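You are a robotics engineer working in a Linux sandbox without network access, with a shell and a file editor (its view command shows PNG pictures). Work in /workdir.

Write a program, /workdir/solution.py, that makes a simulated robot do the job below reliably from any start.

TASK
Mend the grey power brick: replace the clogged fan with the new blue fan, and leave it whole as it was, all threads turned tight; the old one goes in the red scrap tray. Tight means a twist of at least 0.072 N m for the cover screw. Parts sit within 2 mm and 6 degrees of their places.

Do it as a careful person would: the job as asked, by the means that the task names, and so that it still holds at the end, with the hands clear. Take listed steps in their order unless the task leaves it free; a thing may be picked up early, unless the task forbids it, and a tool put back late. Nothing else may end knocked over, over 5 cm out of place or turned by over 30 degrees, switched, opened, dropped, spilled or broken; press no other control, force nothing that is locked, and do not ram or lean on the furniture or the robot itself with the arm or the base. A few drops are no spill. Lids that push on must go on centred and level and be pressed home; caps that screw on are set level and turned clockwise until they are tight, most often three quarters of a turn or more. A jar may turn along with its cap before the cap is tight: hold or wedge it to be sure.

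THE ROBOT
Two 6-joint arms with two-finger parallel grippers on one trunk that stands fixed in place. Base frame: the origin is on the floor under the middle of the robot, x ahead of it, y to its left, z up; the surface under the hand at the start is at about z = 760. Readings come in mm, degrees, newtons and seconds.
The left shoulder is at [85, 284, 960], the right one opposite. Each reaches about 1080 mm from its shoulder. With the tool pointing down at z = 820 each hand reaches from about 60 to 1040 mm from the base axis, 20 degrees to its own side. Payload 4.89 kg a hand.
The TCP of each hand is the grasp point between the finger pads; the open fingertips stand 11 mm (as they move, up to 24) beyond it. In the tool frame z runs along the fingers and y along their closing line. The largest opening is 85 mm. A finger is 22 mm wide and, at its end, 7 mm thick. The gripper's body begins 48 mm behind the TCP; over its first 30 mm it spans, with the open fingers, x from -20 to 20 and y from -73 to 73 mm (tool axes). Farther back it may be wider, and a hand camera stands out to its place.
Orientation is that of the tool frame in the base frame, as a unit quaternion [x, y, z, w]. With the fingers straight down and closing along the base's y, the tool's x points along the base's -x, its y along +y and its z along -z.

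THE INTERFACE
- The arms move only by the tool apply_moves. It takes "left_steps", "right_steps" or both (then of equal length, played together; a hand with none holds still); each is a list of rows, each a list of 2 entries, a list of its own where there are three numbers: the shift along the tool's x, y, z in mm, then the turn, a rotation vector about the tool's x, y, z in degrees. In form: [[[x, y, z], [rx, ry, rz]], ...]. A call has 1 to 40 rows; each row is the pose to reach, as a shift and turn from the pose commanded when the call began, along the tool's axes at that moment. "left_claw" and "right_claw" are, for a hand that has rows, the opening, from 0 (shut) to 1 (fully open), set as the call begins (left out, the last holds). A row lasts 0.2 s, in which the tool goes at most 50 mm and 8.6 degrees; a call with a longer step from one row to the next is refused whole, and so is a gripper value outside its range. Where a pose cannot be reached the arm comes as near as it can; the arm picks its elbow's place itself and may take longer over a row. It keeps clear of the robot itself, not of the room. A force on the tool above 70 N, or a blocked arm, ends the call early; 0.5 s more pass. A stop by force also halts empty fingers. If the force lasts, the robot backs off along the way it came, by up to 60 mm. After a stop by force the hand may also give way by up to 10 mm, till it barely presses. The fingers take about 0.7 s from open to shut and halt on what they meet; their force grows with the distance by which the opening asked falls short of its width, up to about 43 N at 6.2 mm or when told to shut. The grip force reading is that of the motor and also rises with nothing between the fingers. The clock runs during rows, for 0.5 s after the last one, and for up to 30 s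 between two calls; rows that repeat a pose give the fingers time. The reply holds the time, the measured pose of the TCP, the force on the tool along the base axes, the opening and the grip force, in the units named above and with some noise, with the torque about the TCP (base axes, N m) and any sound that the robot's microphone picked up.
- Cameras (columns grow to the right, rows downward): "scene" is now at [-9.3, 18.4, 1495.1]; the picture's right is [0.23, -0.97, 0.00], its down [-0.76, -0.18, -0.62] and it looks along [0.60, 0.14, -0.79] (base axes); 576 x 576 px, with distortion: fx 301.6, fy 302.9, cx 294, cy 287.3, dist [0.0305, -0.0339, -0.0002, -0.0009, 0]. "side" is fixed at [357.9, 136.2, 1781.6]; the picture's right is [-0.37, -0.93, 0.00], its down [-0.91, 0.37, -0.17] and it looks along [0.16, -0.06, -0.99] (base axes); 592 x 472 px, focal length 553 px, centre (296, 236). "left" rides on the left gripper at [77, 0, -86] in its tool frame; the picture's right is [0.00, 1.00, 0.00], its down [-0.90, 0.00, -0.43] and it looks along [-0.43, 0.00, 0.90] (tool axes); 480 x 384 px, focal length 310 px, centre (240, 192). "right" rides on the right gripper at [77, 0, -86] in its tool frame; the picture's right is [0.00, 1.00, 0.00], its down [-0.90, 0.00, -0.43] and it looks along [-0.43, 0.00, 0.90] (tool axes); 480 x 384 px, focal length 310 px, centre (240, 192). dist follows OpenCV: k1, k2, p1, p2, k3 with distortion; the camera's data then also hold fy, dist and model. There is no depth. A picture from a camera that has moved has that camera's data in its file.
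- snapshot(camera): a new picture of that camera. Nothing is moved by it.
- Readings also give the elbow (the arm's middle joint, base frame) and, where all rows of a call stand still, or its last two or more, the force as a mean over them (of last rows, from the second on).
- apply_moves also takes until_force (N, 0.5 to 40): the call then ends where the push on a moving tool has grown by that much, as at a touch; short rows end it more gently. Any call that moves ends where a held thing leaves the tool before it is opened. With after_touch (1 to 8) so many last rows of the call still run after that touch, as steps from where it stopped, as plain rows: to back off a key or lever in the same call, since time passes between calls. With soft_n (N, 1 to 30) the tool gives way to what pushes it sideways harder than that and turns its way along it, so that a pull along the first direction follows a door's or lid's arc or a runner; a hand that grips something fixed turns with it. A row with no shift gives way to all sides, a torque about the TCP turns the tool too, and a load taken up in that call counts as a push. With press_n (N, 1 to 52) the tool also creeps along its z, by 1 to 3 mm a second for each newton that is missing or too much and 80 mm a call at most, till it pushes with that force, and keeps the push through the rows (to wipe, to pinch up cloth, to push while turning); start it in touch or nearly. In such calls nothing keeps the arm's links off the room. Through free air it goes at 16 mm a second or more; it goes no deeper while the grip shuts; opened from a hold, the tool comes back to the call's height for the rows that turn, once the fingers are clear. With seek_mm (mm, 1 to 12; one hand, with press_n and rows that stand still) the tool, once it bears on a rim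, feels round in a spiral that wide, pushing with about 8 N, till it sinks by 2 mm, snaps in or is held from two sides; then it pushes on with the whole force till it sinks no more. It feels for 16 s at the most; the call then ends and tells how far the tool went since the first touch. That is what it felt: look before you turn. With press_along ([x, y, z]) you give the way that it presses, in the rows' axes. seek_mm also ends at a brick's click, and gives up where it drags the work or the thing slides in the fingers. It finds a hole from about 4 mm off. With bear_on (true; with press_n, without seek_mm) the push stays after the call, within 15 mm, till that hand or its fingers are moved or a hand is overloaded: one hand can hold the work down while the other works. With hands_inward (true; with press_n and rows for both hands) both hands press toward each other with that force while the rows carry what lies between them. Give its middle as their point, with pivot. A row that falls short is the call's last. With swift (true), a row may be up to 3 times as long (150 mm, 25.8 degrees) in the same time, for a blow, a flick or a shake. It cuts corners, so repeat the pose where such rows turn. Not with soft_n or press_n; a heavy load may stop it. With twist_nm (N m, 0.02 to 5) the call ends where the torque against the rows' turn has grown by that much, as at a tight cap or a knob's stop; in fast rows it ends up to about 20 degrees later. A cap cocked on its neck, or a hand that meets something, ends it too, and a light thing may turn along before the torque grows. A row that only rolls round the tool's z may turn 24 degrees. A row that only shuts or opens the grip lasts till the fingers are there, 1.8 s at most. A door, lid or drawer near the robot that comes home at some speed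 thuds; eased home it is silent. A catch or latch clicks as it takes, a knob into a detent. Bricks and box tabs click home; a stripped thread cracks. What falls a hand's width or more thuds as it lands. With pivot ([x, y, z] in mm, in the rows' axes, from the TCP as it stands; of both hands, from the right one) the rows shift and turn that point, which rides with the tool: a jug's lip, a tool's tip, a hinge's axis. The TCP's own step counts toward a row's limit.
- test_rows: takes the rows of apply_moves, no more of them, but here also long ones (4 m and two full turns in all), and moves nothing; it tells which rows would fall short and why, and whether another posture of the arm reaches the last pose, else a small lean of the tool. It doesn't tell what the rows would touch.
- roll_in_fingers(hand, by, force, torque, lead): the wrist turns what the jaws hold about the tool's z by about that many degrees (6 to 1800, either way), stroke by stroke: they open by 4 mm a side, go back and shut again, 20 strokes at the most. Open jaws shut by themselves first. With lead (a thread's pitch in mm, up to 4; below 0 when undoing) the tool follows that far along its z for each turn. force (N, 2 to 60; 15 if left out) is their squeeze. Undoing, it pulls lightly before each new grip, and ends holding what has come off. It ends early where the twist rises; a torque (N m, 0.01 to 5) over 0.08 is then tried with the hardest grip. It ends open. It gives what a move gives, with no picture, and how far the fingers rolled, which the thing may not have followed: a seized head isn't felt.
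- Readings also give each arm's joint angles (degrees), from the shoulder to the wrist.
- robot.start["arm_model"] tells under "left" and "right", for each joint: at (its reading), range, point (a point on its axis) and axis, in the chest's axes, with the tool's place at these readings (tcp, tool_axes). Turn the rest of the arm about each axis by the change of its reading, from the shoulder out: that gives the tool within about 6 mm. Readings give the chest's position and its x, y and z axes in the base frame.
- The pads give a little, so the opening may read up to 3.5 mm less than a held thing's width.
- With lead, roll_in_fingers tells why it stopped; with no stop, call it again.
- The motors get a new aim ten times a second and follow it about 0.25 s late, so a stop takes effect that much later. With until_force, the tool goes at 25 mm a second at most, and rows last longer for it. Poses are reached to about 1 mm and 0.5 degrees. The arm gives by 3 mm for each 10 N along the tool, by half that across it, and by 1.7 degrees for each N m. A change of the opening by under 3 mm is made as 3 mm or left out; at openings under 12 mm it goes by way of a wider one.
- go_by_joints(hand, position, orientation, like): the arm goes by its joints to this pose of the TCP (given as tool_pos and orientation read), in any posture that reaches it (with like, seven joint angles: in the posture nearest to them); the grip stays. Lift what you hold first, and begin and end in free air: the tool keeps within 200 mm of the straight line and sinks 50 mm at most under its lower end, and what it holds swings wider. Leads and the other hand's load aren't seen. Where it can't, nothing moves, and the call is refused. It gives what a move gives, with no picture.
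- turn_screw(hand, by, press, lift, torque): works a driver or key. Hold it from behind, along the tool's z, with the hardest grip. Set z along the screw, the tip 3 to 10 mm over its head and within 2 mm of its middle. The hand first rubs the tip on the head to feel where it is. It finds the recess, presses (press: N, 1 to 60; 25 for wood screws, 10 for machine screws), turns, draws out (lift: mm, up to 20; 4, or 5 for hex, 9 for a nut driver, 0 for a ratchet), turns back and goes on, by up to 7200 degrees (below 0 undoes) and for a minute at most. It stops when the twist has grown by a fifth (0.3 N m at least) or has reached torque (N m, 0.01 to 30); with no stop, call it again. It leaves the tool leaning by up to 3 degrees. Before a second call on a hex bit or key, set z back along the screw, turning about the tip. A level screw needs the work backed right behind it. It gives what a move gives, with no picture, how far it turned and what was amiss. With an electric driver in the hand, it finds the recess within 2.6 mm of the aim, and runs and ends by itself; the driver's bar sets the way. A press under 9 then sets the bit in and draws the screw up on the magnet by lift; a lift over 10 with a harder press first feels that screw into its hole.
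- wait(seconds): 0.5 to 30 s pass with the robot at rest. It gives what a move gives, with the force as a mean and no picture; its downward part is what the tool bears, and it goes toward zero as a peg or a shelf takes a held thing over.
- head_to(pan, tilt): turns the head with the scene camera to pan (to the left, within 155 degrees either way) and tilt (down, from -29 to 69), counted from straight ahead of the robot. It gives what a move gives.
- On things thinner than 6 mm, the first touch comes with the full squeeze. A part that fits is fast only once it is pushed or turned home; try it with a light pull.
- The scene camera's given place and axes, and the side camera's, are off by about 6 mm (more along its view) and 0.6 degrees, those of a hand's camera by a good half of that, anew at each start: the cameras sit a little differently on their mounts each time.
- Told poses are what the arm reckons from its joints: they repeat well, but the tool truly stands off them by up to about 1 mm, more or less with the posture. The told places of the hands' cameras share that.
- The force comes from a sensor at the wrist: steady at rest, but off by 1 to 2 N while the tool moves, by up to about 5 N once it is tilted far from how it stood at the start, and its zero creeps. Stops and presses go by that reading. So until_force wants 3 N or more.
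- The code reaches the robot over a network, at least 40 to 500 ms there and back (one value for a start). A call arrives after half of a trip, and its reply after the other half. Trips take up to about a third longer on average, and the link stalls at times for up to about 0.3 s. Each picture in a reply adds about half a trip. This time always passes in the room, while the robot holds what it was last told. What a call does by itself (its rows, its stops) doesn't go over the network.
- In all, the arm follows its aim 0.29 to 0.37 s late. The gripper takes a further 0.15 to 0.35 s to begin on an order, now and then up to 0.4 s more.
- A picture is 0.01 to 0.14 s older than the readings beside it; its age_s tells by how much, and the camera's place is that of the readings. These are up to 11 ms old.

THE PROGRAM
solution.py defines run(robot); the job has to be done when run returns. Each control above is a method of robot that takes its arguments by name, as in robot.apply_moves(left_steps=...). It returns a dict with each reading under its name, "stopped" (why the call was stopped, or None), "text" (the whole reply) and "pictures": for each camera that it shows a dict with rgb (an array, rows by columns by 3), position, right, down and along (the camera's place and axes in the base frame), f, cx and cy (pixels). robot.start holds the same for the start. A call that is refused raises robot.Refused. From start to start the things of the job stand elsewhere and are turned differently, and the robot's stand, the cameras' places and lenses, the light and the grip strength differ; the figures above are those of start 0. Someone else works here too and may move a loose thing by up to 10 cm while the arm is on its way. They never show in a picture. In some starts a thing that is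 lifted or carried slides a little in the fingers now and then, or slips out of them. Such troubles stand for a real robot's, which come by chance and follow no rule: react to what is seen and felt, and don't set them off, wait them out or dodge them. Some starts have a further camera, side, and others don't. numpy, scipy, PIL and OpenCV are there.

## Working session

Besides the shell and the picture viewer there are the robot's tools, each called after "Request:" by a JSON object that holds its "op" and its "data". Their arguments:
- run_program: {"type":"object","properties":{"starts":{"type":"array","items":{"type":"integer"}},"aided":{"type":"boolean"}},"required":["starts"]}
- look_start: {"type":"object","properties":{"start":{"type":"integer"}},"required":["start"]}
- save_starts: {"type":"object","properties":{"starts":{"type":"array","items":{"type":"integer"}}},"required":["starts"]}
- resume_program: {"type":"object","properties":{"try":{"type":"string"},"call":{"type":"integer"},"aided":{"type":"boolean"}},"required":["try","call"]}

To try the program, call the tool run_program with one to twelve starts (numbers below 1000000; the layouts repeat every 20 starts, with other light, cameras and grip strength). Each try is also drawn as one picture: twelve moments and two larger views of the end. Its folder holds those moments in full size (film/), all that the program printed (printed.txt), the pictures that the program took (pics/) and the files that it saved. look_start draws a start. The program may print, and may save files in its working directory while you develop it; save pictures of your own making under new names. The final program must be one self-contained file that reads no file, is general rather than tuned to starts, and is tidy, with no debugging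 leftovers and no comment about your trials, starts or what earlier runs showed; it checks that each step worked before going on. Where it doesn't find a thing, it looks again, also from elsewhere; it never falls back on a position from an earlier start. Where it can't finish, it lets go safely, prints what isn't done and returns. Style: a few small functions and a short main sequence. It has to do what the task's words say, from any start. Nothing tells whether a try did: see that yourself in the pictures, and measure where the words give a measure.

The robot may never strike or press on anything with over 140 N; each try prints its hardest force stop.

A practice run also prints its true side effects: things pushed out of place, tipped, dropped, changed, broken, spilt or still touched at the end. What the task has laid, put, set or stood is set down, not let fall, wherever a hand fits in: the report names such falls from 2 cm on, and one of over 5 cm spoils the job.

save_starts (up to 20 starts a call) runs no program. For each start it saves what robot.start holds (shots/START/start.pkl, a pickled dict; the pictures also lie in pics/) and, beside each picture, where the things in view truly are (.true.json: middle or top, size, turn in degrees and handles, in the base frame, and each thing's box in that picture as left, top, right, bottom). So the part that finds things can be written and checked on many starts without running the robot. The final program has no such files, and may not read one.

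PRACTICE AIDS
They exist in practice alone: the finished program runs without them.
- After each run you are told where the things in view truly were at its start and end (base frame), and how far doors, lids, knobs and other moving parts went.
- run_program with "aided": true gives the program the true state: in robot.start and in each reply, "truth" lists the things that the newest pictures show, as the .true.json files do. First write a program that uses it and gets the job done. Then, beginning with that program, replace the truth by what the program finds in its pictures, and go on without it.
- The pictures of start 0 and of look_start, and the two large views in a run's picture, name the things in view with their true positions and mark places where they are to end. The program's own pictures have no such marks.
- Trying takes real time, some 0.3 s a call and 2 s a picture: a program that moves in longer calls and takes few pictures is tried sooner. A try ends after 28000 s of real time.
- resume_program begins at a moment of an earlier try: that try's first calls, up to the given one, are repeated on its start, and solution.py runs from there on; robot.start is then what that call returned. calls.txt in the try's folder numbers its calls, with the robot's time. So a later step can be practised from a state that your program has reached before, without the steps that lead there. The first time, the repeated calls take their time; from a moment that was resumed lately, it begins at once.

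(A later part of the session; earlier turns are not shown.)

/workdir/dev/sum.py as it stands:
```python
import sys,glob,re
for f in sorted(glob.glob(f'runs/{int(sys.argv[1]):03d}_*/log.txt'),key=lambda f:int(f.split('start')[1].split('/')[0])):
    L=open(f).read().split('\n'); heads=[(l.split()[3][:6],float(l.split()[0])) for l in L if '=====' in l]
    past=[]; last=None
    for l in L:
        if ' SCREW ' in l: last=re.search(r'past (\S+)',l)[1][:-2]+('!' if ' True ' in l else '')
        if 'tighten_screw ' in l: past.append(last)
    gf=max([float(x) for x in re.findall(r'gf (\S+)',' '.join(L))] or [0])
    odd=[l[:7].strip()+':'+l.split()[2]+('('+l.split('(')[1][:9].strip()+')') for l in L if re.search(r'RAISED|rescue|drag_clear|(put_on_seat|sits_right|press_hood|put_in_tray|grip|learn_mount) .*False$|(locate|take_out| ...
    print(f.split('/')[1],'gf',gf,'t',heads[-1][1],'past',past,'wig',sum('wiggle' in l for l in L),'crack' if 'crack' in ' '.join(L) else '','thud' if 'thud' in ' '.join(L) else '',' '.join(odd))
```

```bash
cd /workdir; cat src/a_vision.py; cat src/z_dev.py; cat dev/build.sh dev/lg.sh
```

```text
"""Replace the clogged fan of the grey power brick. Lengths are in mm, angles in degrees.

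A part's pose is [x, y, z, yaw, pitch, roll] of the middle of its top face.
"""
from collections import namedtuple
from contextlib import suppress
from itertools import product

import cv2
import numpy as np
from scipy.optimize import least_squares
from scipy.spatial.transform import Rotation

# ---------------------------------------------------------------- the parts

# A rounded rectangle on a part's top. Its edge is "flat" (seen from all sides), "rim" or "hole"
# (true only where the wall below it faces away from the camera) or None (too vague to measure).
Patch = namedtuple("Patch", "colour half corner edge at", defaults=(None, (0, 0)))
# period: the turn after which it looks alike; depth: how far below its top the fingertips grip;
# seat: where its top belongs, from the middle of the brick's foot, with x toward the fan's end;
# text: an inked and a blank patch that tell which way round it lies.
Model = namedtuple("Model", "name size height period patches depth seat text", defaults=(None,) * 3)

WOOD, GREY, PAPER = (140, 60, 8), (112, 114, 116), (178, 175, 162)
DARK, BLACK = (38, 38, 38), (14, 14, 16)
SCREWS = [(76, 20), (-76, -20), (76, -20), (-76, 20)]


def disc(colour, radius, edge=None, at=(0, 0)):
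    return Patch(colour, (radius, radius), radius, edge, at)


def fan_model(name, frame, blades):
    holes = [disc(BLACK, 1.9, "flat", at) for at in product((16, -16), repeat=2)]
    patches = [Patch(frame, (20, 20), 3, "rim"), disc(blades, 17.5), disc(PAPER, 7.85, "flat"), *holes]
    text = Patch(BLACK, (4.5, 1), 0, at=(0, 2)), Patch(PAPER, (2.5, 0.5), 0, at=(0, 5.3))
    return Model(name, (40, 40), 10, 90, patches, 8.7, (35.5, 0, 40), text)


COVER = Model("cover", (170, 58), 21, 180, [
    Patch(GREY, (85, 29), 4, "rim"), Patch(PAPER, (48, 20), 0, "flat"), Patch((140, 138, 130), (44, 16), 0)],
    10, (0, 0, 48), (Patch(BLACK, (16, 4), 0, at=(-27, 13)), Patch(PAPER, (7, 4), 0, at=(0, 13))))
BRICK = COVER._replace(name="power brick", height=48, depth=40)
CASE = Model("open case", (170, 58), 29.7, 360, [
    Patch(GREY, (85, 29), 4, "rim"), Patch((35, 38, 35), (82, 26), 1.5, "flat"),
    Patch((140, 115, 30), (11, 14), 2, at=(-8, 0)), disc(PAPER, 7, at=(-40, -8)),
    *[disc(GREY, 5.3, "flat", at) for at in SCREWS], *[disc(BLACK, 2.5, "flat", at) for at in SCREWS]],
    seat=(0, 0, 29.7))
HOOD = Model("fan hood", (78, 45), 8.5, 360, [
    Patch(DARK, (9, 15), 0, "rim", (-30, 0)), Patch(DARK, (22.9, 22.6), 1.5, "rim"),
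    disc((100, 42, 8), 15.8, "hole")], 6.5, (36.3, 0, 44.6))
OLD_FAN = fan_model("clogged fan", (45, 42, 38), (62, 52, 42))
NEW_FAN = fan_model("new fan", (28, 55, 118), (105, 105, 110))
TRAY = Model("scrap tray", (110, 85), 22, 180, [Patch((120, 26, 26), (55, 42.5), 6)])


# ---------------------------------------------------------------- seeing

def wrap(angle, period=360):
    return (angle + period / 2) % period - period / 2


def heading(yaw):
    return np.array([np.cos(np.radians(yaw)), np.sin(np.radians(yaw)), 0.0])


def attitude(pose):
    return Rotation.from_euler("ZYX", pose[3:], degrees=True)


def place(pose, points):
    """Base-frame places of points given in a part's own frame."""
    return pose[:3] + np.asarray(points, float) @ attitude(pose).as_matrix().T


def local(pose, points):
    """Base-frame points in a part's own frame."""
    return (points - pose[:3]) @ attitude(pose).as_matrix()


def level(position, yaw):
    return np.array([*position, yaw, 0, 0], float)


def apart(a, b):
    """The distance on the desk's plane."""
    return np.hypot(a[..., 0] - b[..., 0], a[..., 1] - b[..., 1])


def best_of(fits):
    return max(fits, key=lambda fit: fit[0])


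def project(picture, points):
    offset = points - picture["position"]
    depth = np.maximum(offset @ picture["along"], 1.0)
    x, y = offset @ picture["right"] / depth, offset @ picture["down"] / depth
    if "dist" in picture:
        k1, k2, p1, p2, k3 = picture["dist"]
        r2 = np.minimum(x * x + y * y, 2.2)
        gain = 1 + r2 * (k1 + r2 * (k2 + r2 * k3))
        x, y = (x * gain + 2 * p1 * x * y + p2 * (r2 + 2 * x * x),
                y * gain + p1 * (r2 + 2 * y * y) + 2 * p2 * x * y)
    return np.stack([picture["cx"] + picture["f"] * x,
                     picture["cy"] + picture.get("fy", picture["f"]) * y], -1)


def remount(picture, mount):
    """The picture with its camera shifted and turned by mount, along the camera's own axes."""
    axes = np.column_stack([picture["right"], picture["down"], picture["along"]])
    right, down, along = (axes @ Rotation.from_rotvec(mount[3:], degrees=True).as_matrix()).T
    return dict(picture, position=picture["position"] + axes @ mount[:3],
                right=right, down=down, along=along)


def colours(picture, points):
    """The colours seen at these points; mid grey outside the picture."""
    pixels = project(picture, points).astype(np.float32)
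    return cv2.remap(np.float32(picture["rgb"]), pixels[..., 0], pixels[..., 1], cv2.INTER_CUBIC,
                     borderValue=(70, 60, 50)).clip(0, 255)


def grid(half_x, half_y, step):
    nx, ny = round(half_x / step), round(half_y / step)
    x, y = np.meshgrid(np.arange(-nx, nx + 1) * step, np.arange(-ny, ny + 1) * step)
    return np.stack([x, y, np.zeros(x.shape)], -1)


def features(rgb):
    """Two tints and a brightness that depend little on the light."""
    red, green, blue = np.moveaxis(np.asarray(rgb, np.float32), -1, 0)
    total = red + green + blue + 20
    return np.stack([(red - blue) / total, 1.6 * (green - blue) / total - 0.4 * (red - blue) / total,
                     0.45 * np.log(total)], -1)


def inside(patch, points):
    """How deep the points lie inside the patch."""
    q = np.abs(points[..., :2] - patch.at) - patch.half + patch.corner
    return patch.corner - np.linalg.norm(np.maximum(q, 0), axis=-1) - np.minimum(q.max(-1), 0)


def paint(model, points, blur):
    rgb = np.zeros(points.shape) + WOOD
    for patch in model.patches:
        rgb += (patch.colour - rgb) * np.clip(0.5 + inside(patch, points) / blur, 0, 1)[..., None]
    return rgb


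def match(picture, model, around, radius, swing=180):
    """The best likeness of the model within radius and swing of a pose: (score, pose)."""
    step = model.size[1] / 30 + np.linalg.norm(around[:3] - picture["position"]) / picture["f"] / 2
    half = np.array(model.size) / 2 + 4 + model.size[1] / 13
    pattern = features(paint(model, grid(*half, step), 2 * step))
    tint = pattern.mean((0, 1))
    pattern -= tint
    reach = radius + np.hypot(*half)
    view = features(colours(picture, around[:3] + grid(reach, reach, step)))
    size = 2 * np.round((half + radius) / step).astype(int) + 1
    rows, columns = pattern.shape[:2]
    swing, turn = min(swing, model.period / 2), min(np.degrees(1.6 * step / half.max()), 11)
    best = (-1.0, around)
    for yaw in around[3] + np.linspace(-swing, swing, 2 * int(np.ceil(swing / turn)) + 1):
        axes = np.column_stack([heading(yaw), heading(yaw + 90)])[:2]
        warp = np.column_stack([axes, len(view) // 2 - axes @ (size // 2)])
        turned = cv2.warpAffine(view, warp, tuple(size), flags=cv2.INTER_LINEAR | cv2.WARP_INVERSE_MAP,
                                borderMode=cv2.BORDER_REPLICATE)
        shared = cv2.matchTemplate(turned, pattern, cv2.TM_CCORR) / (rows * columns)
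        mean, square = (cv2.blur(a, (columns, rows))[rows // 2:-(rows // 2), columns // 2:-(columns // 2)]
                        for a in (turned, turned ** 2))
        spread = (square - mean ** 2).sum(-1) + (pattern ** 2).sum(-1).mean()
        score = 2 * shared / (spread + ((mean - tint)[..., :2] ** 2).sum(-1))
        _, top, _, where = cv2.minMaxLoc(score)
        if top > best[0]:
            shift = axes @ (np.array(where) - np.array(score.shape[::-1]) // 2) * step
            best = (top, level([*(around[:2] + shift), around[2]], yaw))
    return best


def outline(model):
    """Points along the model's edges, with normals, colour steps and the side their wall faces."""
    points, normals, walls = [], [], []
    for patch in model.patches:
        if patch.edge is None:
            continue
        straight = np.array(patch.half) - patch.corner
        arc = int(np.ceil(patch.corner * 1.5)) if patch.corner == min(patch.half) else 0
        for side in range(4):
            out, along = heading(90 * side), heading(90 * side + 90)
            middle, length = np.array([*patch.at, 0]), straight[(side + 1) % 2]
            spots = [(out * patch.half[side % 2] + along * t, out)
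                     for t in np.arange(1 - length, length, 2.0)]
            spots += [(heading(a) * patch.corner, heading(a))
                      for a in 90 * (side + np.arange(arc) / max(arc, 1))]
            points += [middle + spot for spot, _ in spots]
            normals += [normal for _, normal in spots]
            walls += [{"flat": 0, "rim": 1, "hole": -1}[patch.edge]] * len(spots)
    points, normals, walls = np.array(points), np.array(normals), np.array(walls)
    steps = paint(model, points + 0.7 * normals, 0.1) - paint(model, points - 0.7 * normals, 0.1)
    contrast = np.linalg.norm(steps, axis=1)
    keep = contrast > 25
    return points[keep], normals[keep], steps[keep] / contrast[keep, None], walls[keep]


def trace(picture, model, pose, span):
    """Find the model's edges within span of where the pose puts them.

    Gives the model's points, their pixels, the directions across the edges there (toward the
    brighter side) and the number of points that were looked for.
    """
    points, normals, steps, walls = outline(model)
    spots, across = place(pose, points), attitude(pose).apply(normals)
    rays = spots - picture["position"]
    away = (across * rays).sum(1) / np.linalg.norm(rays, axis=1)
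    pixels = project(picture, spots)
    keep = (walls * away >= -0.01) & (pixels > 3).all(1)
    keep &= (pixels < np.array(picture["rgb"].shape[1::-1]) - 4).all(1)
    if keep.sum() < 12:
        return points[:0], pixels[:0], pixels[:0], len(points)
    points, spots, across, steps, pixels = (a[keep] for a in (points, spots, across, steps, pixels))
    pace = np.median(np.linalg.norm(rays, axis=1)) / picture["f"] / 2
    offsets = np.arange(-np.ceil(span / pace) - 2, np.ceil(span / pace) + 3) * pace
    profile = (colours(picture, spots[:, None] + offsets[:, None] * across[:, None]) * steps[:, None]).sum(-1)
    slope = cv2.GaussianBlur(np.gradient(profile, axis=1), (0, 0), 1.2, sigmaY=0.01)
    peak = (slope * (1 - 0.4 * (offsets / offsets[-1]) ** 2))[:, 1:-1].argmax(1) + 1
    before, top, after = (slope[np.arange(len(slope)), peak + i] for i in (-1, 0, 1))
    shift = offsets[peak] + pace * np.clip(0.5 * (after - before) / (2 * top - before - after + 1e-6), -1, 1)
    tangent = project(picture, spots + np.cross([0, 0, 0.1], across)) - pixels
    facing = tangent[:, ::-1] * [1, -1] / np.linalg.norm(tangent, axis=1)[:, None]
    facing *= np.where(steps.sum(1) > 0, 1, -1)[:, None]
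    found = (top > 1.5) & (top >= np.maximum(before, after))
    return points[found], project(picture, spots + shift[:, None] * across)[found], facing[found], keep.sum()


def misfit(picture, edges, pose, bleed):
    """Pixels between traced and modelled edges; bright areas may bleed over dark ones."""
    points, pixels, facing, _ = edges
    return ((project(picture, place(pose, points)) - pixels) * facing).sum(1) - bleed


def refine(picture, model, pose, lift=3.0, tilt=0.0, spans=(7, 7, 3.5, 1.8, 0.9)):
    """Fit the pose to the edges; its height may give by about lift, its level by about tilt.

    Gives the share of the edges that agree, and the pose.
    """
    give = np.array([30, 30, lift, 30, tilt + 1e-3, tilt + 1e-3, 0.3])
    change = np.zeros(7)
    for span in spans:
        edges = trace(picture, model, pose + (change * give)[:6], span)
        if len(edges[0]) < 12:
            return 0.0, pose

        def errors(c):
            return np.append(misfit(picture, edges, pose + (c * give)[:6], c[6] * give[6]), 0.5 * c)
        change = least_squares(errors, change, loss="cauchy", f_scale=0.5 * span, x_scale="jac").x
    return (np.abs(errors(change)[:-7]) < 0.7).sum() / edges[3], pose + (change * give)[:6]


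def measure(picture, model, guess, radius=30, swing=180):
    """The exact pose of a level part near the guess, or None; the camera may sit off along its view."""
    fits = []
    for rise in (0, 8, -8):
        score, pose = match(picture, model, guess + [0, 0, rise, 0, 0, 0], radius, swing)
        agreement, pose = refine(picture, model, pose)
        if min(score, agreement) > 0.3 and score + agreement > 0.9 and abs(pose[2] - guess[2]) < 16:
            fits.append((agreement, pose))
            if agreement > 0.7:
                break
    return best_of(fits)[1] if fits else None


def calibrate(pictures, model, pose):
    """The mount that makes one hand's pictures of a part agree best: (agreement, mount)."""
    traced = []
    for picture in pictures:
        own = measure(picture, model, pose, 18, 4)
        own = refine(picture, model, pose if own is None else own, tilt=0.5, spans=(1.8, 0.9))[1]
        traced.append(trace(picture, model, own, 0.9))

    def errors(c):
        moved = pose + [c[6], c[7], 0, c[8], 0, 0]
        return np.concatenate([misfit(remount(picture, c[:6]), edges, moved, c[9])
                               for picture, edges in zip(pictures, traced)] + [c[:3] / 10, c[3:6]])
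    change = np.zeros(10)
    for scale in (5, 0.4):
        change = least_squares(errors, change, loss="cauchy", f_scale=scale).x
    return (np.abs(errors(change)[:-6]) < 0.7).sum() / sum(edges[3] for edges in traced), change[:6]


def read_way_round(picture, model, pose):
    """The pose turned so that the part's print reads along its x."""
    def ink(turned):
        inked, blank = (colours(picture, place(turned, grid(*patch.half, 0.5) + [*patch.at, 0])).mean()
                        for patch in model.text)
        return inked / blank
    return min((level(pose[:3], pose[3] + turn) for turn in range(0, 360, model.period)), key=ink)


def match_askew(picture, model, guess):
    """The best fit of a part that may lie tilted and higher than the guess: (agreement, pose)."""
    fits = []
    for rise in range(0, 50, 12):
        pose = match(picture, model, level(guess[:3] + [0, 0, rise], guess[3]), 80, 50)[1]
        fits += [refine(picture, model, pose + [0, 0, 0, 0, *tilts], lift=10, tilt=10, spans=(5, 2.5, 1.2))
                 for tilts in ((0, 0), (18, 0), (-18, 0), (0, 22), (0, -22))]
    fits.sort(key=lambda fit: -fit[0])
    return best_of(refine(picture, model, pose, 10, 10, (3.5, 1.8, 0.9)) for _, pose in fits[:6])


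def likenesses(picture, model, around):
    """The two places in a wide picture that look most like the model, as far as they do."""
    picture = dict(picture, rgb=picture["rgb"].copy())
    for _ in range(2):
        score, pose = match(picture, model, around, 750)
        if score < 0.48:
            return
        yield pose
        cover = project(picture, place(pose, grid(*np.array(model.size) * 0.6, 4))).reshape(-1, 2)
        cv2.fillConvexPoly(picture["rgb"], cv2.convexHull(np.int32(cover)), WOOD)


class DeskMap:
    """Where the desk is bare, from the hand's pictures; each spot is taken from the steepest view."""
    STEP = 4

    def __init__(self, pictures, middle):
        self.points = middle + grid(440, 440, self.STEP)
        self.bare = np.zeros(self.points.shape[:2], bool)
        nearest = np.full(self.bare.shape, np.inf)
        for picture in pictures:
            smooth = dict(picture, rgb=cv2.GaussianBlur(picture["rgb"], (0, 0), 1.5))
            red, green, blue = np.moveaxis(colours(smooth, self.points), -1, 0)
            wood = (red - blue > 0.55 * (red + blue + 10)) & (abs(green - blue - 0.4 * (red - blue)) < 0.24 * (red - blue))
            column, row = np.moveaxis(project(picture, self.points) - [picture["cx"], picture["cy"]], -1, 0)
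            clear_of_fingers = (abs(column) < 235) & (abs(row) < 188) & ((row < 40) | (abs(column) < 80))
            distance = np.where(clear_of_fingers, apart(self.points, picture["position"]), np.inf)
            self.bare, nearest = np.where(distance < nearest, wood, self.bare), np.minimum(distance, nearest)

    def mark(self, model, pose, bare):
        """Note that a part has left this pose, or has come to lie there."""
        within = abs(local(pose, self.points)[..., :2]) < np.array(model.size) / 2 + (10 if bare else 0)
        self.bare[within.all(-1)] = bare

    def room(self, points):
        """How far these points are from anything on the desk and from its edge."""
        distance = cv2.distanceTransform(np.uint8(self.bare), cv2.DIST_L2, 5) * self.STEP
        cells = np.float32(np.atleast_2d(points)[..., :2] - self.points[0, 0, :2]) / self.STEP
        return cv2.remap(distance, cells[..., 0], cells[..., 1], cv2.INTER_LINEAR)

    def room_round(self, model, yaw):
        """The room that would be left round a part, for each spot of the map."""
        length, width = model.size
        spine = np.linspace(-0.5, 0.5, 5) * (length - width)
        return np.min([self.room(self.points + t * heading(yaw)) for t in spine], 0) - width / 2

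    def best(self, merit):
        return self.points.reshape(-1, 3)[merit.argmax()]


# ---- DEV ----
import os as _os, time as _time, pickle as _pickle, traceback as _tb
np.set_printoptions(precision=2, suppress=True, linewidth=200)
_S = {'t': 0, 'n': 0, 'truth': {}, 'T0': _time.time()}
def _log(*a):
    with open('log.txt', 'a') as f: print(f"{_S['t']:6.1f} #{_S['n']:<4d}", *a, file=f)
class _Robot:
    def __init__(s, r): s.r, s.start, s.Refused = r, r.start, r.Refused
    def __getattr__(s, name):
        def call(**kw):
            r = getattr(s.r, name)(**kw); _S['n'] += 1
            _S['t'] = r.get('time_s', _S['t'])
            if r.get('truth'): _S['truth'] = r['truth']
            if name == 'snapshot': _log('    pic', kw['camera'], sorted(_os.listdir('pics'))[-1] if _os.path.isdir('pics') else '')
            if name == 'apply_moves':
                d = 'left' if 'left_steps' in kw else 'right'
                _log('    mv', d[0], len(kw[d + '_steps']), {k: round(v, 3) for k, v in kw.items() if 'steps' not in k} or '', r[d + '_tool_pos'], 'j7', r[d + '_joint angles'][6], 'F', r[d + '_contact_force'], 'Tz', r[d + '_torque'][2], 'op', r[d + '_opening'], 'gf', r[d + '_grasp_force'], r.get('heard', ''), (r['stopped'] or '')[:110])
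            return r
        return call
def _f(v):
    if isinstance(v, Model): return v.name
    if isinstance(v, Hand): return v.side
    if isinstance(v, (Job, dict, Screw)) or callable(v): return ''
    if isinstance(v, (tuple, list)): return '(' + ' '.join(filter(None, map(_f, v))) + ')'
    if isinstance(v, float): return f'{v:.2f}'
    return str(v)
def _wrap(fn, pre=''):
    def w(*a, **k):
        if _S.get('quiet'): return fn(*a, **k)
        _S['quiet'] = fn.__name__ in ('match_askew', 'calibrate')
        try: r = fn(*a, **k); _S['quiet'] = False
        except Exception as e:
            _log(pre + fn.__name__, _f(a), 'RAISED', repr(e)); raise
        _log(pre + fn.__name__, _f(a), k or '', '->', _f(r)); return r
    w.__name__ = fn.__name__
    return w
for _n in ('match', 'refine', 'calibrate', 'read_way_round', 'learn_mount'): globals()[_n] = _wrap(globals()[_n], '  ')
for _n in ('locate', 'search', 'free_spot', 'pick_up', 'take_out', 'rescue', 'drag_clear', 'match_askew', 'put_aside', 'put_in_tray', 'measure_load', 'put_on_seat', 'sits_right', 'press_hood', 'shift_brick', 'comes_up', 'stands_twist', 'undo_screw', 'tighten_screw'):
    if _n in globals(): globals()[_n] = _wrap(globals()[_n])
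Screw.comes_up = _wrap(Screw.comes_up)
for _n in ('carry', 'grip', 'feel_down', 'wiggle'): setattr(Hand, _n, _wrap(getattr(Hand, _n)))
def _truth():
    return ' | '.join(f"{t['name'][-9:]} {t['centre']} {t['yaw']} {t['tilt']}" for t in _S['truth'] if 'yaw' in t and 'centre' in t and any(k in t['name'] for k in ('cover', 'brick', 'fan', 'hood', 'duct', 'tray')))
def _screw(hand):
    T = _S['truth']; b = [t for t in T if t['name'] == 'grey power brick']; sc = [t for t in T if t['name'] == 'cover screw']
    if not b or not sc: return None
    t = min(sc, key=lambda t: apart(np.array(t['centre']), hand.position)); return wrap(t['yaw'] - b[0]['yaw']), b[0]['yaw']
_stroke = Screw.stroke
def _stroke2(self, by, *a, **k):
    hand = self.hand
    if not hasattr(self, 'catch'): self.catch = _screw(hand)
    r = _stroke(self, by, *a, **k); n = _screw(hand)
    if n and self.catch: _log('SCREW' if self.way > 0 else 'UNDO', by, k, r, 'turned', round(165 - hand.read('joint angles')[6] * hand.sign), 'past', wrap(self.catch[0] - n[0]), 'brick', n[1], 'Tz', hand.read('torque')[2], 'gf', hand.read('grasp_force'), 'z', round(hand.position[2] - self.spot[2], 1), hand.reply.get('heard', ''))
    return r
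Screw.stroke = _stroke2
def _save(job, name):
    d = {k: v for k, v in job.__dict__.items() if k not in ('robot', 'hands', 'worker', 'map')}
    d['_worker'] = job.worker and job.worker.side; d['_mounts'] = [h.mount for h in job.hands]
    d['_map'] = job.map and job.map.__dict__; d['_start'] = {k: v for k, v in job.robot.start.items() if k != 'truth'}
    _pickle.dump(d, open(f'state_{name}.pkl', 'wb'))
    if job.map: cv2.imwrite(f'map_{name}.png', np.uint8(job.map.bare[::-1]) * 255)
EXP = None
def run(robot):
    if EXP: exec(open(EXP).read(), globals())
    robot = _Robot(robot); steps = list(STEPS)
    if RESUME:
        import glob as _g
        now = robot.wait(seconds=0.5); c = []
        for f in _g.glob('/workdir/runs/' + RESUME[0] + '/log.txt'):
            c += [(abs(now['time_s'] - 0.8 - float(l.split()[0])), f) for l in open(f) if '===== ' + RESUME[1] in l]
        print('resume', min(c)); d = _pickle.load(open(min(c)[1][:-7] + f'state_{RESUME[1]}.pkl', 'rb')); robot.start = d.pop('_start')
    job = Job(robot)
    if RESUME:
        for h, m in zip(job.hands, d.pop('_mounts')): h.mount, h.reply = m, now; h.aim = h.position
        job.worker = job.hands[d.pop('_worker') == 'right']; job.map = DeskMap([], np.zeros(3)); job.map.__dict__ = d.pop('_map'); job.__dict__.update(d)
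        steps = steps[[s.__name__ for s in steps].index(RESUME[1]):]
    try:
        for step in steps:
            if step.__name__ == UNTIL: break
            _save(job, step.__name__); _log('=====', step.__name__, f"real {_time.time() - _S['T0']:.0f}", _truth())
            step(job)
        print('done', _S['t'], f"real {_time.time() - _S['T0']:.0f}")
    except Exception as e:
        print('FAILED in', step.__name__, _S['t'], repr(e)[:200]); _log(_tb.format_exc())
    clear_hands(job); _log('===== end', _truth())
#!/bin/bash
# build.sh final | dev [UNTIL] [RESUME-tuple]
cd /workdir; cat src/a_vision.py src/b_hand.py src/c_job.py > solution.py
if [ "$1" = dev ]; then cat src/z_dev.py >> solution.py; echo "UNTIL='$2'; RESUME=${3:-None}" >> solution.py; fi
python -m pyflakes solution.py 2>/dev/null; python -c "import ast;ast.parse(open('solution.py').read())"; wc -l solution.py
#!/bin/bash
# lg.sh run_start t0 t1 [all]
awk -v a=$2 -v b=$3 '$1+0>=a && $1+0<=b' /workdir/runs/$1/log.txt | { if [ -z "$4" ]; then grep -vE '    mv|    pic|  match|  refine|UNDO|SCREW'; else grep -vE '  match'; fi; } | sed -E "s/ +/ /g; s/ 0\. 0\. \]/]/g; s/ -?0\. -?0\. \]/]/g; s/stopped in row/STOP/; s/\((left|right) hand\): the//; s/'//g; s/(left|right)_claw/claw/" | cut -c1-${W:-170}
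```

```bash
cd /workdir; ls; ls -d tries/038* 2>/dev/null; python dev/sum.py 038
```

```text
dev
pics
runs
shots
solution.py
src
start0
038_start2 gf 40.5 t 1009.9 past ['4', '3', '5!', '5!'] wig 0   485.1:put_on_seat(left)  ->) 570.5:press_hood()  -> Fal) 570.5:put_on_seat(left)  ->) 573.4:rescue(fan hood))
038_start3 gf 44.4 t 1193.3 past ['2', '2!', '7!', '5!'] wig 5   453.6:take_out(cover)  -) 603.0:grip(left new) 603.0:pick_up(new fan l) 605.3:rescue(new fan)) 701.4:press_hood()  -> Fal) 701.4:put_on_seat(left)  ->) 704.6:rescue(fan hood))
038_start4 gf 32.5 t 803.6 past [] wig 2   632.1:put_on_seat(left)  ->) 658.2:locate(left open) 803.6:search(open case)
038_start5 gf 32.4 t 919.9 past ['-7', '10', '3', '13'] wig 0   435.2:put_on_seat(left)  ->)
038_start6 gf 31.3 t 701.4 past [] wig 0   401.2:take_out(fan hood)) 517.3:locate(left new) 531.9:locate(right new) 636.7:press_hood()  -> Fal) 636.7:put_on_seat(left)  ->) 639.7:rescue(fan hood)) 691.6:carry(left [926) 691.6:put_aside(left left)
038_start7 gf 32.4 t 892.0 past ['-8', '-6', '2', '-1'] wig 0   
038_start8 gf 33.5 t 828.0 past ['-6', '-1', '1', '2'] wig 0   
038_start9 gf 40.5 t 971.2 past ['30!', '0!', '7', '2'] wig 2   327.8:carry(left [738) 327.8:put_aside(left) RAI) 330.9:rescue(cover)  -) 347.6:drag_clear(left cove) 347.6:pick_up(cover lef) 361.9:drag_clear(left cove) 361.9:pick_up(cover lef) 376.2:drag_clear(left cove) 376.2:pick_up(cover lef) 594.0:pick_up(cover lef) 597.2:rescue(cover)  -)
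```

```bash
cd /workdir; W=200 dev/lg.sh 038_start4 600 660 all | grep -v refine
```

```text
 601.0 #307 mv l 6 {swift: 1, claw: 1.0} [907.7, 127.7, 853.9] j7 0.4 F [0.4, 1.4, 0.3] Tz 0.0 op 85.0 gf 0.0 
 601.0 #308 pic left 351_left.png
 601.0 #308 locate (left open case [866.21 135.58 788.92 259.75]) -> [867.55 133.35 788.92 260.11]
 603.2 #309 mv l 3 {swift: 1} [815.1, 190.8, 845.7] j7 -3.5 F [1.5, 0.4, -0.4] Tz 0.01 op 85.0 gf 0.1 
 603.2 #310 pic left 354_left.png
 603.2 #310 locate (left cover [773.41 197.79 780.22 259.64]) -> [773.61 197.99 780.22 259.63]
 603.2 #311 pic left 355_left.png
 603.2 #311 read_way_round (cover [773.61 197.99 780.22 259.63]) -> [773.61 197.99 780.22 259.63]
 606.4 #312 mv l 6 {swift: 1, claw: 0.847} [773.7, 197.7, 844.3] j7 86.7 F [1.8, 0.4, 0.3] Tz 0.0 op 72.4 gf 0.0 
 609.3 #313 mv l 11 {until_force: 8} [773.3, 198.4, 789.1] j7 86.6 F [0.2, 1.1, 0.4] Tz 0.0 op 72.4 gf 0.0 
 611.5 #314 mv l 1 {claw: 0.0} [773.2, 198.2, 789.5] j7 86.5 F [0.7, 0.0, 0.7] Tz 0.02 op 58.1 gf 31.0 
 611.5 #314 grip (left cover [773.61 197.99 780.22 259.63] 79.63) -> True
 613.2 #315 mv l 5 [773.4, 198.3, 836.9] j7 86.7 F [0.5, 0.6, -0.3] Tz 0.0 op 58.1 gf 31.4 
 613.2 #315 pick_up (cover left [866.21 135.58 807.22 259.75]) -> left
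 614.4 #317 pic left 361_left.png
 614.4 #317 measure_load (left) -> True
 616.3 #318 mv l 4 [867.6, 132.4, 837.8] j7 90.7 F [1.4, 0.9, -0.4] Tz 0.0 op 58.1 gf 31.3 
 616.3 #318 carry (left [867.55 133.35 807.22 260.11]) -> 816.49
 617.5 #320 pic left 364_left.png
 617.5 #320 measure_load (left) -> True
 618.8 #321 mv l 1 [867.9, 134.2, 837.8] j7 90.6 F [1.0, 0.7, -0.6] Tz 0.01 op 58.1 gf 30.8 
 618.8 #321 carry (left [867.55 133.35 807.22 260.11]) -> 816.44
 620.4 #322 mv l 4 {until_force: 8} [867.4, 133.3, 821.9] j7 90.6 F [1.6, 0.7, 0.9] Tz 0.0 op 58.1 gf 30.8 
 622.7 #323 mv l 10 {until_force: 4} [867.5, 133.6, 818.5] j7 90.7 F [0.9, 0.1, 2.2] Tz -0.01 op 58.1 gf 31.5 STOP 8  force on the tool changed by as much as was asked; the commanded pose now li
 622.7 #323 feel_down (left 816.44) -> 2.06
 626.7 #324 mv l 16 {press_n: 3.5} [867.1, 133.7, 818.0] j7 91.0 F [0.8, 0.1, 3.2] Tz 0.04 op 58.1 gf 31.2 
 626.7 #324 wiggle (left 0.70 0.70) -> None
 630.6 #325 mv l 16 {press_n: 3.5} [868.1, 133.5, 813.7] j7 90.9 F [1.3, 0.3, -2.1] Tz 0.03 op 58.4 gf 31.7 
 630.6 #325 wiggle (left 1.20 1.20) -> None
 632.1 #326 mv l 3 [867.5, 133.6, 836.9] j7 90.8 F [0.5, 0.4, -5.9] Tz -0.01 op 58.8 gf 31.9 
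 632.1 #326 put_on_seat (left) -> False
 632.1 #326 free_spot (cover (left left)) -> [773.42 197.81 780.22 260.11]
 633.8 #327 mv l 4 [773.2, 198.0, 836.6] j7 87.2 F [1.4, 0.7, -5.0] Tz 0.02 op 59.1 gf 31.4 
 633.8 #327 carry (left [773.42 197.81 780.22 260.11]) -> 789.44
 636.0 #328 mv l 9 {until_force: 8} [774.2, 197.6, 814.4] j7 87.3 F [2.2, 0.0, -4.2] Tz -0.01 op 58.4 gf 32.2 STOP 8  force on the tool changed by as much as was asked; the commanded pose now li
 636.0 #328 feel_down (left 789.44) {beyond: 15} -> 24.96
 637.3 #329 mv l 3 [772.8, 198.0, 837.8] j7 87.3 F [-0.3, 1.2, -5.2] Tz 0.02 op 58.8 gf 31.9 
 637.3 #329 free_spot (cover (left left)) -> [901.42 345.81 780.22 260.11]
 639.5 #330 mv l 7 [900.4, 346.1, 837.8] j7 76.2 F [0.6, 0.5, -5.7] Tz -0.01 op 59.1 gf 32.0 
 639.5 #330 carry (left [901.42 345.81 780.22 260.11]) -> 789.44
 641.7 #331 mv l 9 {until_force: 8} [901.1, 345.5, 816.1] j7 76.2 F [0.1, 1.0, -3.9] Tz -0.02 op 59.1 gf 31.9 STOP 7  force on the tool changed by as much as was asked; the commanded pose now li
 641.7 #331 feel_down (left 789.44) {beyond: 15} -> 26.66
 643.0 #332 mv l 3 [901.0, 346.1, 836.8] j7 76.1 F [3.4, 0.3, -8.1] Tz -0.04 op 59.1 gf 32.5 
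 643.0 #332 free_spot (cover (left left)) -> [761.42 413.81 780.22 260.11]
 645.1 #333 mv l 6 [761.3, 414.3, 836.7] j7 69.7 F [1.3, 0.3, -5.3] Tz -0.01 op 59.1 gf 31.5 
 645.1 #333 carry (left [761.42 413.81 780.22 260.11]) -> 789.44
 647.2 #334 mv l 9 {until_force: 8} [761.1, 414.7, 815.3] j7 69.7 F [0.5, 1.2, -3.9] Tz -0.01 op 58.4 gf 32.1 STOP 7  force on the tool changed by as much as was asked; the commanded pose now li
 647.2 #334 feel_down (left 789.44) {beyond: 15} -> 25.86
 649.2 #335 mv l 4 {claw: 0.847} [761.3, 414.1, 871.1] j7 69.7 F [1.0, 0.2, 0.0] Tz 0.0 op 72.4 gf 0.0 
 649.2 #335 put_aside (left left) -> True
 650.6 #336 mv l 3 {swift: 1} [760.7, 414.9, 1050.8] j7 69.6 F [0.2, 0.2, 0.0] Tz 0.0 op 72.4 gf 0.0 
 652.5 #337 mv l 5 {swift: 1} [860.2, 142.6, 1050.0] j7 0.0 F [-0.2, 0.7, 0.6] Tz -0.02 op 72.4 gf 0.0 
 654.6 #338 mv l 5 {swift: 1, claw: 1.0} [909.3, 125.6, 854.1] j7 0.5 F [1.1, 0.9, -0.4] Tz 0.0 op 85.0 gf 0.1 
 654.6 #339 pic left 384_left.png
 658.2 #340 mv l 4 {swift: 1} [850.9, 136.0, 1050.8] j7 0.7 F [0.5, 0.8, 0.2] Tz 0.0 op 85.0 gf 0.1 
 658.2 #341 pic left 386_left.png
 658.2 #341 locate (left open case [867.55 133.35 788.92 260.11]) -> None
```

```bash
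cd /workdir; W=200 dev/lg.sh 038_start2 535 620 all
```

```text
 537.6 #278 mv l 11 {until_force: 8} [898.7, 385.3, 782.1] j7 -98.6 F [-1.2, -0.2, 1.0] Tz 0.01 op 59.2 gf 0.1 
 539.6 #279 mv l 1 {claw: 0.0} [898.7, 385.3, 782.2] j7 -98.6 F [-1.1, -0.3, 0.9] Tz 0.01 op 45.1 gf 39.8 
 539.6 #279 grip (left fan hood [897.87 385.14 767.62 -92.14] -92.14) -> True
 541.4 #280 mv l 5 [897.9, 385.1, 830.2] j7 -98.8 F [-0.2, 0.1, -0.3] Tz -0.01 op 45.1 gf 39.4 
 541.4 #280 pick_up (fan hood left [851.06 61.8 803.72 -92.1]) -> left
 542.5 #282 pic left 326_left.png
 542.5 #282 refine (fan hood [897.07 384.94 815.52 -92.14]) {tilt: 3, spans: (3.5, 1.8, 0.9)} -> (0.60 [897.77 385.21 816.37 -92.03 -1.05 0.1 ])
 542.5 #282 refine (fan hood [897.07 384.94 815.52 -92.14]) {tilt: 3, spans: (3.5, 1.8, 0.9)} -> (0.60 [897.77 385.21 816.37 -92.03 -1.05 0.1 ])
 542.5 #282 measure_load (left) -> True
 545.7 #283 mv l 11 [850.8, 62.1, 829.8] j7 -76.4 F [-0.2, 0.2, -0.1] Tz -0.01 op 45.1 gf 40.1 
 545.7 #283 carry (left [851. 61.68 803.72 -92.09]) -> 817.44
 546.8 #285 pic left 329_left.png
 546.8 #285 refine (open case [852.32 97.96 788.82 -92.09]) {spans: (1.8, 0.9)} -> (0.45 [852.42 96.7 788.84 -92.13])
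 546.8 #285 refine (fan hood [850.67 62.31 816.37 -92.03]) {tilt: 3, spans: (3.5, 1.8, 0.9)} -> (0.38 [851.07 62.36 817.45 -92.1 -0.44 0.05])
 546.8 #285 refine (fan hood [850.67 62.31 816.37 -92.03]) {tilt: 3, spans: (3.5, 1.8, 0.9)} -> (0.38 [851.07 62.36 817.45 -92.1 -0.44 0.05])
 546.8 #285 measure_load (left) -> False
 548.0 #286 mv l 1 [852.0, 61.0, 830.3] j7 -76.3 F [-0.6, 0.0, 0.6] Tz -0.02 op 45.1 gf 39.3 
 548.0 #286 carry (left [851. 61.68 803.72 -92.09]) -> 817.44
 549.2 #287 mv l 2 {until_force: 8} [851.3, 60.8, 823.4] j7 -76.4 F [-0.5, -0.3, 0.5] Tz 0.0 op 45.1 gf 39.2 
 551.8 #288 mv l 10 {until_force: 4} [851.8, 61.0, 817.9] j7 -76.4 F [-0.3, 0.1, 1.8] Tz 0.0 op 45.1 gf 39.7 STOP 10  force on the tool changed by as much as was asked; the commanded pose now l
 551.8 #288 feel_down (left 817.44) -> 0.46
 554.1 #289 mv l 4 {claw: 0.694} [851.5, 61.2, 872.0] j7 -76.3 F [-0.3, 0.2, -0.4] Tz -0.01 op 59.2 gf 0.2 
 555.9 #290 mv l 2 {claw: 0.282} [850.6, 61.8, 840.3] j7 -76.5 F [-0.6, -0.3, 1.1] Tz 0.01 op 24.4 gf 0.0 
 557.0 #291 mv l 2 {until_force: 8} [850.7, 61.3, 833.5] j7 -76.3 F [-0.1, -0.2, 1.4] Tz 0.01 op 23.9 gf 0.1 
 559.6 #292 mv l 10 {until_force: 4} [851.1, 61.4, 828.3] j7 -76.4 F [-0.3, -0.3, 2.0] Tz 0.0 op 23.9 gf 0.0 STOP 10  force on the tool changed by as much as was asked; the commanded pose now l
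 559.6 #292 feel_down (left 827.59) -> 0.71
 561.9 #293 mv l 8 {press_n: 22} [851.4, 61.3, 826.4] j7 -76.4 F [-2.9, 1.0, 21.5] Tz -0.02 op 24.8 gf 1.7 
 564.3 #294 mv l 8 {press_n: 32} [851.1, 61.2, 826.4] j7 -76.5 F [-7.7, 0.5, 32.0] Tz 0.02 op 22.9 gf 10.4 
 566.6 #295 mv l 8 {press_n: 42} [851.1, 61.2, 826.3] j7 -76.4 F [-10.3, 1.4, 42.3] Tz 0.05 op 22.9 gf 10.4 
 569.0 #296 mv l 8 {press_n: 52} [851.2, 61.2, 826.3] j7 -76.4 F [-12.4, 2.3, 51.4] Tz 0.06 op 22.9 gf 10.4 
 570.5 #297 mv l 4 {claw: 0.282} [850.8, 61.7, 856.5] j7 -76.4 F [0.0, -0.1, -0.3] Tz -0.01 op 23.9 gf 0.1 STOP 4  held thing left the tool; the commanded pose is now the measured one
 570.5 #297 press_hood () -> False
 570.5 #297 put_on_seat (left) -> False
 573.4 #298 mv l 6 {swift: 1, claw: 1.0} [879.3, 61.3, 909.6] j7 13.2 F [-0.2, -0.2, 0.7] Tz -0.02 op 84.8 gf 0.0 
 573.4 #299 pic left 344_left.png
 573.4 #299 rescue (fan hood) -> None
 577.1 #300 mv l 2 {swift: 1} [893.9, 96.8, 853.3] j7 10.5 F [-0.7, 0.3, 0.7] Tz -0.01 op 84.8 gf 0.1 
 577.1 #301 pic left 346_left.png
 577.1 #301 refine (open case [852.32 97.96 788.82 -92.09]) -> (0.87 [852.41 97.84 788.81 -92.08])
 577.1 #301 locate (left open case [852.32 97.96 788.82 -92.09]) -> [852.41 97.84 788.82 -92.08]
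 579.3 #302 mv l 4 {swift: 1} [849.1, 114.6, 1050.1] j7 9.9 F [0.2, -1.4, 0.0] Tz 0.0 op 84.8 gf 0.1 
 582.1 #303 mv l 9 {swift: 1} [296.4, 668.5, 1102.0] j7 0.1 F [-0.2, -0.6, 0.6] Tz -0.01 op 84.8 gf 0.1 
 583.0 #304 mv l 1 [295.5, 666.8, 1099.7] j7 0.4 F [-0.1, 0.0, 1.1] Tz 0.0 op 84.8 gf 0.1 
 585.8 #305 mv r 10 {swift: 1} [810.6, -28.2, 1049.9] j7 -75.9 F [1.2, -1.3, -0.6] Tz 0.07 op 85.3 gf 0.1 
 588.0 #306 mv r 5 {swift: 1, claw: 0.847} [849.1, -8.1, 832.1] j7 -74.6 F [1.3, -1.6, -0.6] Tz 0.08 op 72.5 gf 0.1 
 590.9 #307 mv r 11 {until_force: 8} [849.6, 18.4, 785.9] j7 -73.1 F [1.5, -1.5, -0.7] Tz 0.09 op 72.5 gf 0.1 
 593.1 #308 mv r 1 {claw: 0.0} [849.6, 18.1, 785.9] j7 -73.0 F [0.9, -1.2, -0.5] Tz 0.1 op 58.0 gf 39.8 
 593.1 #308 grip (right open case [852.41 97.84 788.82 -92.08] 87.92 [849.53 18.9 785.12] -30) -> True
 595.8 #309 mv l 9 {swift: 1} [838.8, 88.6, 1052.4] j7 -82.4 F [-1.1, 0.4, 0.2] Tz 0.06 op 84.8 gf 0.1 
 598.0 #310 mv l 4 {swift: 1, claw: 0.694} [852.6, 86.3, 872.8] j7 -82.4 F [-0.1, 0.7, 0.5] Tz 0.02 op 58.8 gf 0.1 
 601.1 #311 mv l 12 {until_force: 8} [851.7, 72.0, 818.9] j7 -80.9 F [0.2, 0.6, 0.6] Tz 0.0 op 58.8 gf 0.2 
 603.1 #312 mv l 1 {claw: 0.0} [851.8, 72.3, 818.9] j7 -80.9 F [0.0, 0.3, 0.5] Tz 0.0 op 45.1 gf 39.7 
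 603.1 #312 grip (left fan hood [851.09 61.57 803.72 -92.08] -92.08 [851.46 71.86 819.12] -15) -> True
 606.1 #313 mv l 11 [851.8, 72.4, 839.4] j7 -80.7 F [-0.3, 0.1, -0.2] Tz 0.0 op 45.1 gf 39.3 
 608.5 #314 mv r 6 {claw: 0.847} [847.1, -41.0, 889.9] j7 -77.4 F [1.2, -1.1, -0.8] Tz 0.05 op 72.9 gf 0.1 
 608.5 #314 take_out (fan hood) -> left
 608.5 #314 free_spot (fan hood (left left)) -> [739.07 -8.89 767.62 -92.08]
 609.9 #315 mv r 3 {swift: 1} [823.1, -53.2, 1050.8] j7 -78.5 F [0.9, -1.3, -0.6] Tz 0.05 op 72.9 gf 0.1 
 612.7 #316 mv r 9 {swift: 1} [305.8, -650.1, 1097.1] j7 0.1 F [0.7, 0.3, -0.3] Tz -0.01 op 72.9 gf 0.1 
 613.6 #317 mv r 1 [307.7, -652.5, 1100.6] j7 -0.2 F [0.6, 0.4, 0.0] Tz -0.01 op 72.9 gf 0.1 
 615.5 #318 mv l 5 [739.9, 2.5, 839.9] j7 -73.7 F [0.5, 0.4, 0.9] Tz -0.03 op 45.1 gf 39.3 
 615.5 #318 carry (left [739.07 -8.89 767.62 -92.08]) -> 782.80
 618.5 #319 mv l 11 {until_force: 8} [740.0, 1.6, 788.1] j7 -73.7 F [-0.4, -0.1, 0.8] Tz 0.01 op 45.1 gf 39.7 
```

```bash
cd /workdir; W=190 dev/lg.sh 038_start3 672 705 all | grep -v "pic left"; echo; W=190 dev/lg.sh 038_start6 606 640 all | grep -v "pic left"; grep -h "===== close_up" runs/038_start{2,3,6}/log.txt | cut -c1-600
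```

```text
 672.4 #292 mv l 4 [753.6, 110.5, 832.2] j7 -46.5 F [-0.3, 0.3, 0.0] Tz -0.01 op 45.2 gf 43.3 
 672.4 #292 carry (left [754.06 110.92 804.32 299.11]) -> 818.60
 673.9 #294 refine (open case [736.4 142.64 789.42 299.11]) {spans: (1.8, 0.9)} -> (0.44 [736.51 142.95 789.93 299.03])
 673.9 #294 refine (fan hood [753.93 111.47 818.32 299.51]) {tilt: 3, spans: (3.5, 1.8, 0.9)} -> (0.37 [753.92 111.19 817.95 299.6 -0.46 0.16])
 673.9 #294 refine (fan hood [749.72 118.91 818.32 299.51]) {tilt: 3, spans: (3.5, 1.8, 0.9)} -> (0.24 [750.39 116.87 817.65 299.74 -0.29 4.31])
 673.9 #294 measure_load (left) -> False
 675.9 #295 mv l 1 [754.0, 109.5, 832.5] j7 -47.1 F [-0.1, 0.0, 0.5] Tz -0.01 op 45.2 gf 43.7 
 675.9 #295 carry (left [754.06 110.92 804.32 299.11]) -> 818.60
 677.4 #296 mv l 2 {until_force: 8} [753.7, 109.3, 824.6] j7 -47.0 F [0.4, 0.1, 0.6] Tz 0.0 op 45.2 gf 43.9 
 680.4 #297 mv l 11 {until_force: 4} [754.3, 109.2, 819.5] j7 -46.9 F [0.8, 0.2, 1.3] Tz 0.01 op 45.2 gf 43.3 STOP 11  force on the tool changed by as much as was asked; the commanded pose n
 680.4 #297 feel_down (left 818.60) -> 0.90
 682.9 #298 mv l 4 {claw: 0.694} [753.4, 109.9, 874.7] j7 -47.1 F [0.3, -0.1, 0.0] Tz -0.01 op 59.2 gf 0.0 
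 684.7 #299 mv l 2 {claw: 0.282} [754.4, 111.4, 839.7] j7 -47.1 F [0.0, 0.2, 0.3] Tz 0.0 op 24.0 gf 0.0 
 686.2 #300 mv l 2 {until_force: 8} [754.0, 111.4, 834.0] j7 -47.1 F [-0.1, 0.3, 0.9] Tz 0.01 op 24.0 gf 0.0 
 689.1 #301 mv l 10 {until_force: 4} [754.0, 111.5, 828.6] j7 -47.2 F [0.4, -0.1, 1.9] Tz 0.01 op 24.0 gf 0.1 STOP 10  force on the tool changed by as much as was asked; the commanded pose n
 689.1 #301 feel_down (left 828.19) -> 0.41
 691.7 #302 mv l 8 {press_n: 22} [754.7, 111.5, 826.9] j7 -47.3 F [-4.8, 2.0, 21.9] Tz -0.02 op 24.8 gf 3.2 
 694.4 #303 mv l 8 {press_n: 32} [754.4, 111.3, 826.9] j7 -47.3 F [-5.4, 2.6, 31.9] Tz -0.02 op 23.5 gf 10.3 
 697.1 #304 mv l 8 {press_n: 42} [754.6, 111.2, 826.8] j7 -47.4 F [-9.9, 3.9, 41.9] Tz -0.04 op 23.5 gf 10.9 
 699.7 #305 mv l 8 {press_n: 52} [754.7, 111.3, 826.8] j7 -47.4 F [-9.8, 5.3, 52.7] Tz -0.08 op 23.5 gf 11.1 
 701.4 #306 mv l 4 {claw: 0.282} [755.0, 111.1, 860.1] j7 -47.2 F [0.3, -0.1, 0.2] Tz 0.0 op 22.5 gf 0.1 STOP 4  held thing left the tool; the commanded pose is now the measured one
 701.4 #306 press_hood () -> False
 701.4 #306 put_on_seat (left) -> False
 704.6 #307 mv l 6 {swift: 1, claw: 1.0} [780.2, 125.7, 909.7] j7 41.4 F [0.4, -0.4, 0.3] Tz 0.0 op 84.8 gf 0.0 
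 704.6 #308 rescue (fan hood) -> None

 606.5 #262 mv l 7 [742.1, 189.1, 831.8] j7 53.8 F [0.3, 0.0, -0.5] Tz -0.01 op 45.2 gf 31.3 
 606.5 #262 carry (left [742.4 188.45 804.42 226.39]) -> 819.04
 608.0 #264 refine (open case [767.44 214.74 789.52 226.39]) {spans: (1.8, 0.9)} -> (0.63 [767.1 214.99 789.82 226.35])
 608.0 #264 refine (fan hood [742.03 189.39 817.07 226.32]) {tilt: 3, spans: (3.5, 1.8, 0.9)} -> (0.35 [741.91 189.51 816.54 226.11 -0.7 -0.28])
 608.0 #264 refine (fan hood [735.78 181.07 817.07 223.65]) {tilt: 3, spans: (3.5, 1.8, 0.9)} -> (0.20 [735.45 180.72 817.81 220.54 16.4 -10.49])
 608.0 #264 measure_load (left) -> False
 610.1 #265 mv l 1 [742.1, 187.9, 831.7] j7 53.9 F [0.3, 0.1, -0.1] Tz -0.01 op 45.2 gf 30.1 
 610.1 #265 carry (left [742.4 188.45 804.42 226.39]) -> 819.04
 611.6 #266 mv l 2 {until_force: 8} [742.2, 188.1, 824.8] j7 53.8 F [-0.4, -0.4, 0.1] Tz 0.0 op 45.2 gf 30.9 
 614.2 #267 mv l 10 {until_force: 4} [742.5, 187.9, 819.1] j7 53.8 F [0.3, -0.4, 0.5] Tz -0.02 op 45.2 gf 30.1 STOP 8  force on the tool changed by as much as was asked; the commanded pose n
 614.2 #267 feel_down (left 819.04) -> 0.06
 616.4 #268 mv l 4 {claw: 0.694} [742.3, 188.2, 874.4] j7 53.9 F [-0.4, -0.3, -0.6] Tz -0.01 op 59.3 gf 0.1 
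 618.3 #269 mv l 2 {claw: 0.282} [742.5, 188.0, 840.9] j7 53.7 F [-0.2, 0.4, 0.4] Tz 0.01 op 24.4 gf 0.0 
 619.8 #270 mv l 2 {until_force: 8} [742.4, 188.3, 833.8] j7 53.8 F [-0.3, -0.6, -0.5] Tz 0.01 op 24.4 gf 0.0 
 622.5 #271 mv l 10 {until_force: 4} [742.4, 188.4, 828.7] j7 53.9 F [0.1, 0.0, 0.4] Tz 0.0 op 24.4 gf 0.1 STOP 9  force on the tool changed by as much as was asked; the commanded pose now l
 622.5 #271 feel_down (left 828.29) -> 0.41
 626.1 #272 mv l 8 {press_n: 22} [742.7, 189.2, 823.8] j7 54.0 F [-2.3, 3.8, 14.6] Tz 0.0 op 22.4 gf 4.1 
 628.8 #273 mv l 8 {press_n: 32} [742.7, 189.2, 823.4] j7 53.9 F [-6.8, 5.3, 31.5] Tz 0.02 op 23.7 gf 6.2 
 631.5 #274 mv l 8 {press_n: 42} [743.5, 188.6, 822.5] j7 53.9 F [-8.5, 3.9, 43.3] Tz -0.01 op 29.9 gf 12.3 
 634.8 #275 mv l 8 {press_n: 52} [743.6, 188.5, 822.0] j7 53.9 F [-10.2, 3.9, 48.9] Tz 0.01 op 31.7 gf 15.7 
 636.7 #276 mv l 4 {claw: 0.282} [742.8, 187.6, 857.4] j7 54.1 F [-0.1, 0.2, -0.4] Tz -0.02 op 23.9 gf 0.1 
 636.7 #276 press_hood () -> False
 636.7 #276 put_on_seat (left) -> False
 639.7 #277 mv l 6 {swift: 1, claw: 1.0} [764.3, 167.6, 910.2] j7 -34.4 F [0.0, 0.2, -0.5] Tz -0.03 op 85.3 gf 0.1 
 639.7 #278 rescue (fan hood) -> None
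 523.8 #270  ===== close_up real 833 wer brick [852.0, 98.0, 777.0] -92.0 0 |  blue fan [851.0, 63.0, 795.0] -92.0 0 | ick cover [863.0, 279.0, 770.0] -32.0 0 | ver screw [788.0, 303.0, 773.0] 180.0 0 | ver screw [810.0, 337.0, 773.0] 174.0 0 | ver screw [917.0, 221.0, 773.0] 173.0 0 | ver screw [938.0, 255.0, 773.0] 175.0 0 | ogged fan [778.0, -167.0, 769.0] 168.0 0 | crap tray [772.0, -166.0, 771.0] -103.0 0
 651.3 #281  ===== close_up real 1032 wer brick [736.0, 143.0, 777.0] -61.0 0 |  blue fan [753.0, 111.0, 795.0] -61.0 0 | ick cover [812.0, 260.0, 770.0] -61.0 0 | ver screw [758.0, 317.0, 773.0] 80.0 0 | ver screw [832.0, 184.0, 773.0] 73.0 0 | ver screw [867.0, 203.0, 773.0] 76.0 0 | ase cover [1147.0, 170.0, 800.0] -139.0 0 | wer brick [1143.0, 166.0, 780.0] -139.0 0
 584.5 #251  ===== close_up real 865 wer brick [767.0, 214.0, 777.0] -134.0 0 |  blue fan [743.0, 189.0, 795.0] -133.0 0 | ick cover [733.0, 322.0, 770.0] -134.0 0 | ase cover [1183.0, 206.0, 800.0] -138.0 0 | wer brick [1178.0, 202.0, 780.0] -138.0 0
```

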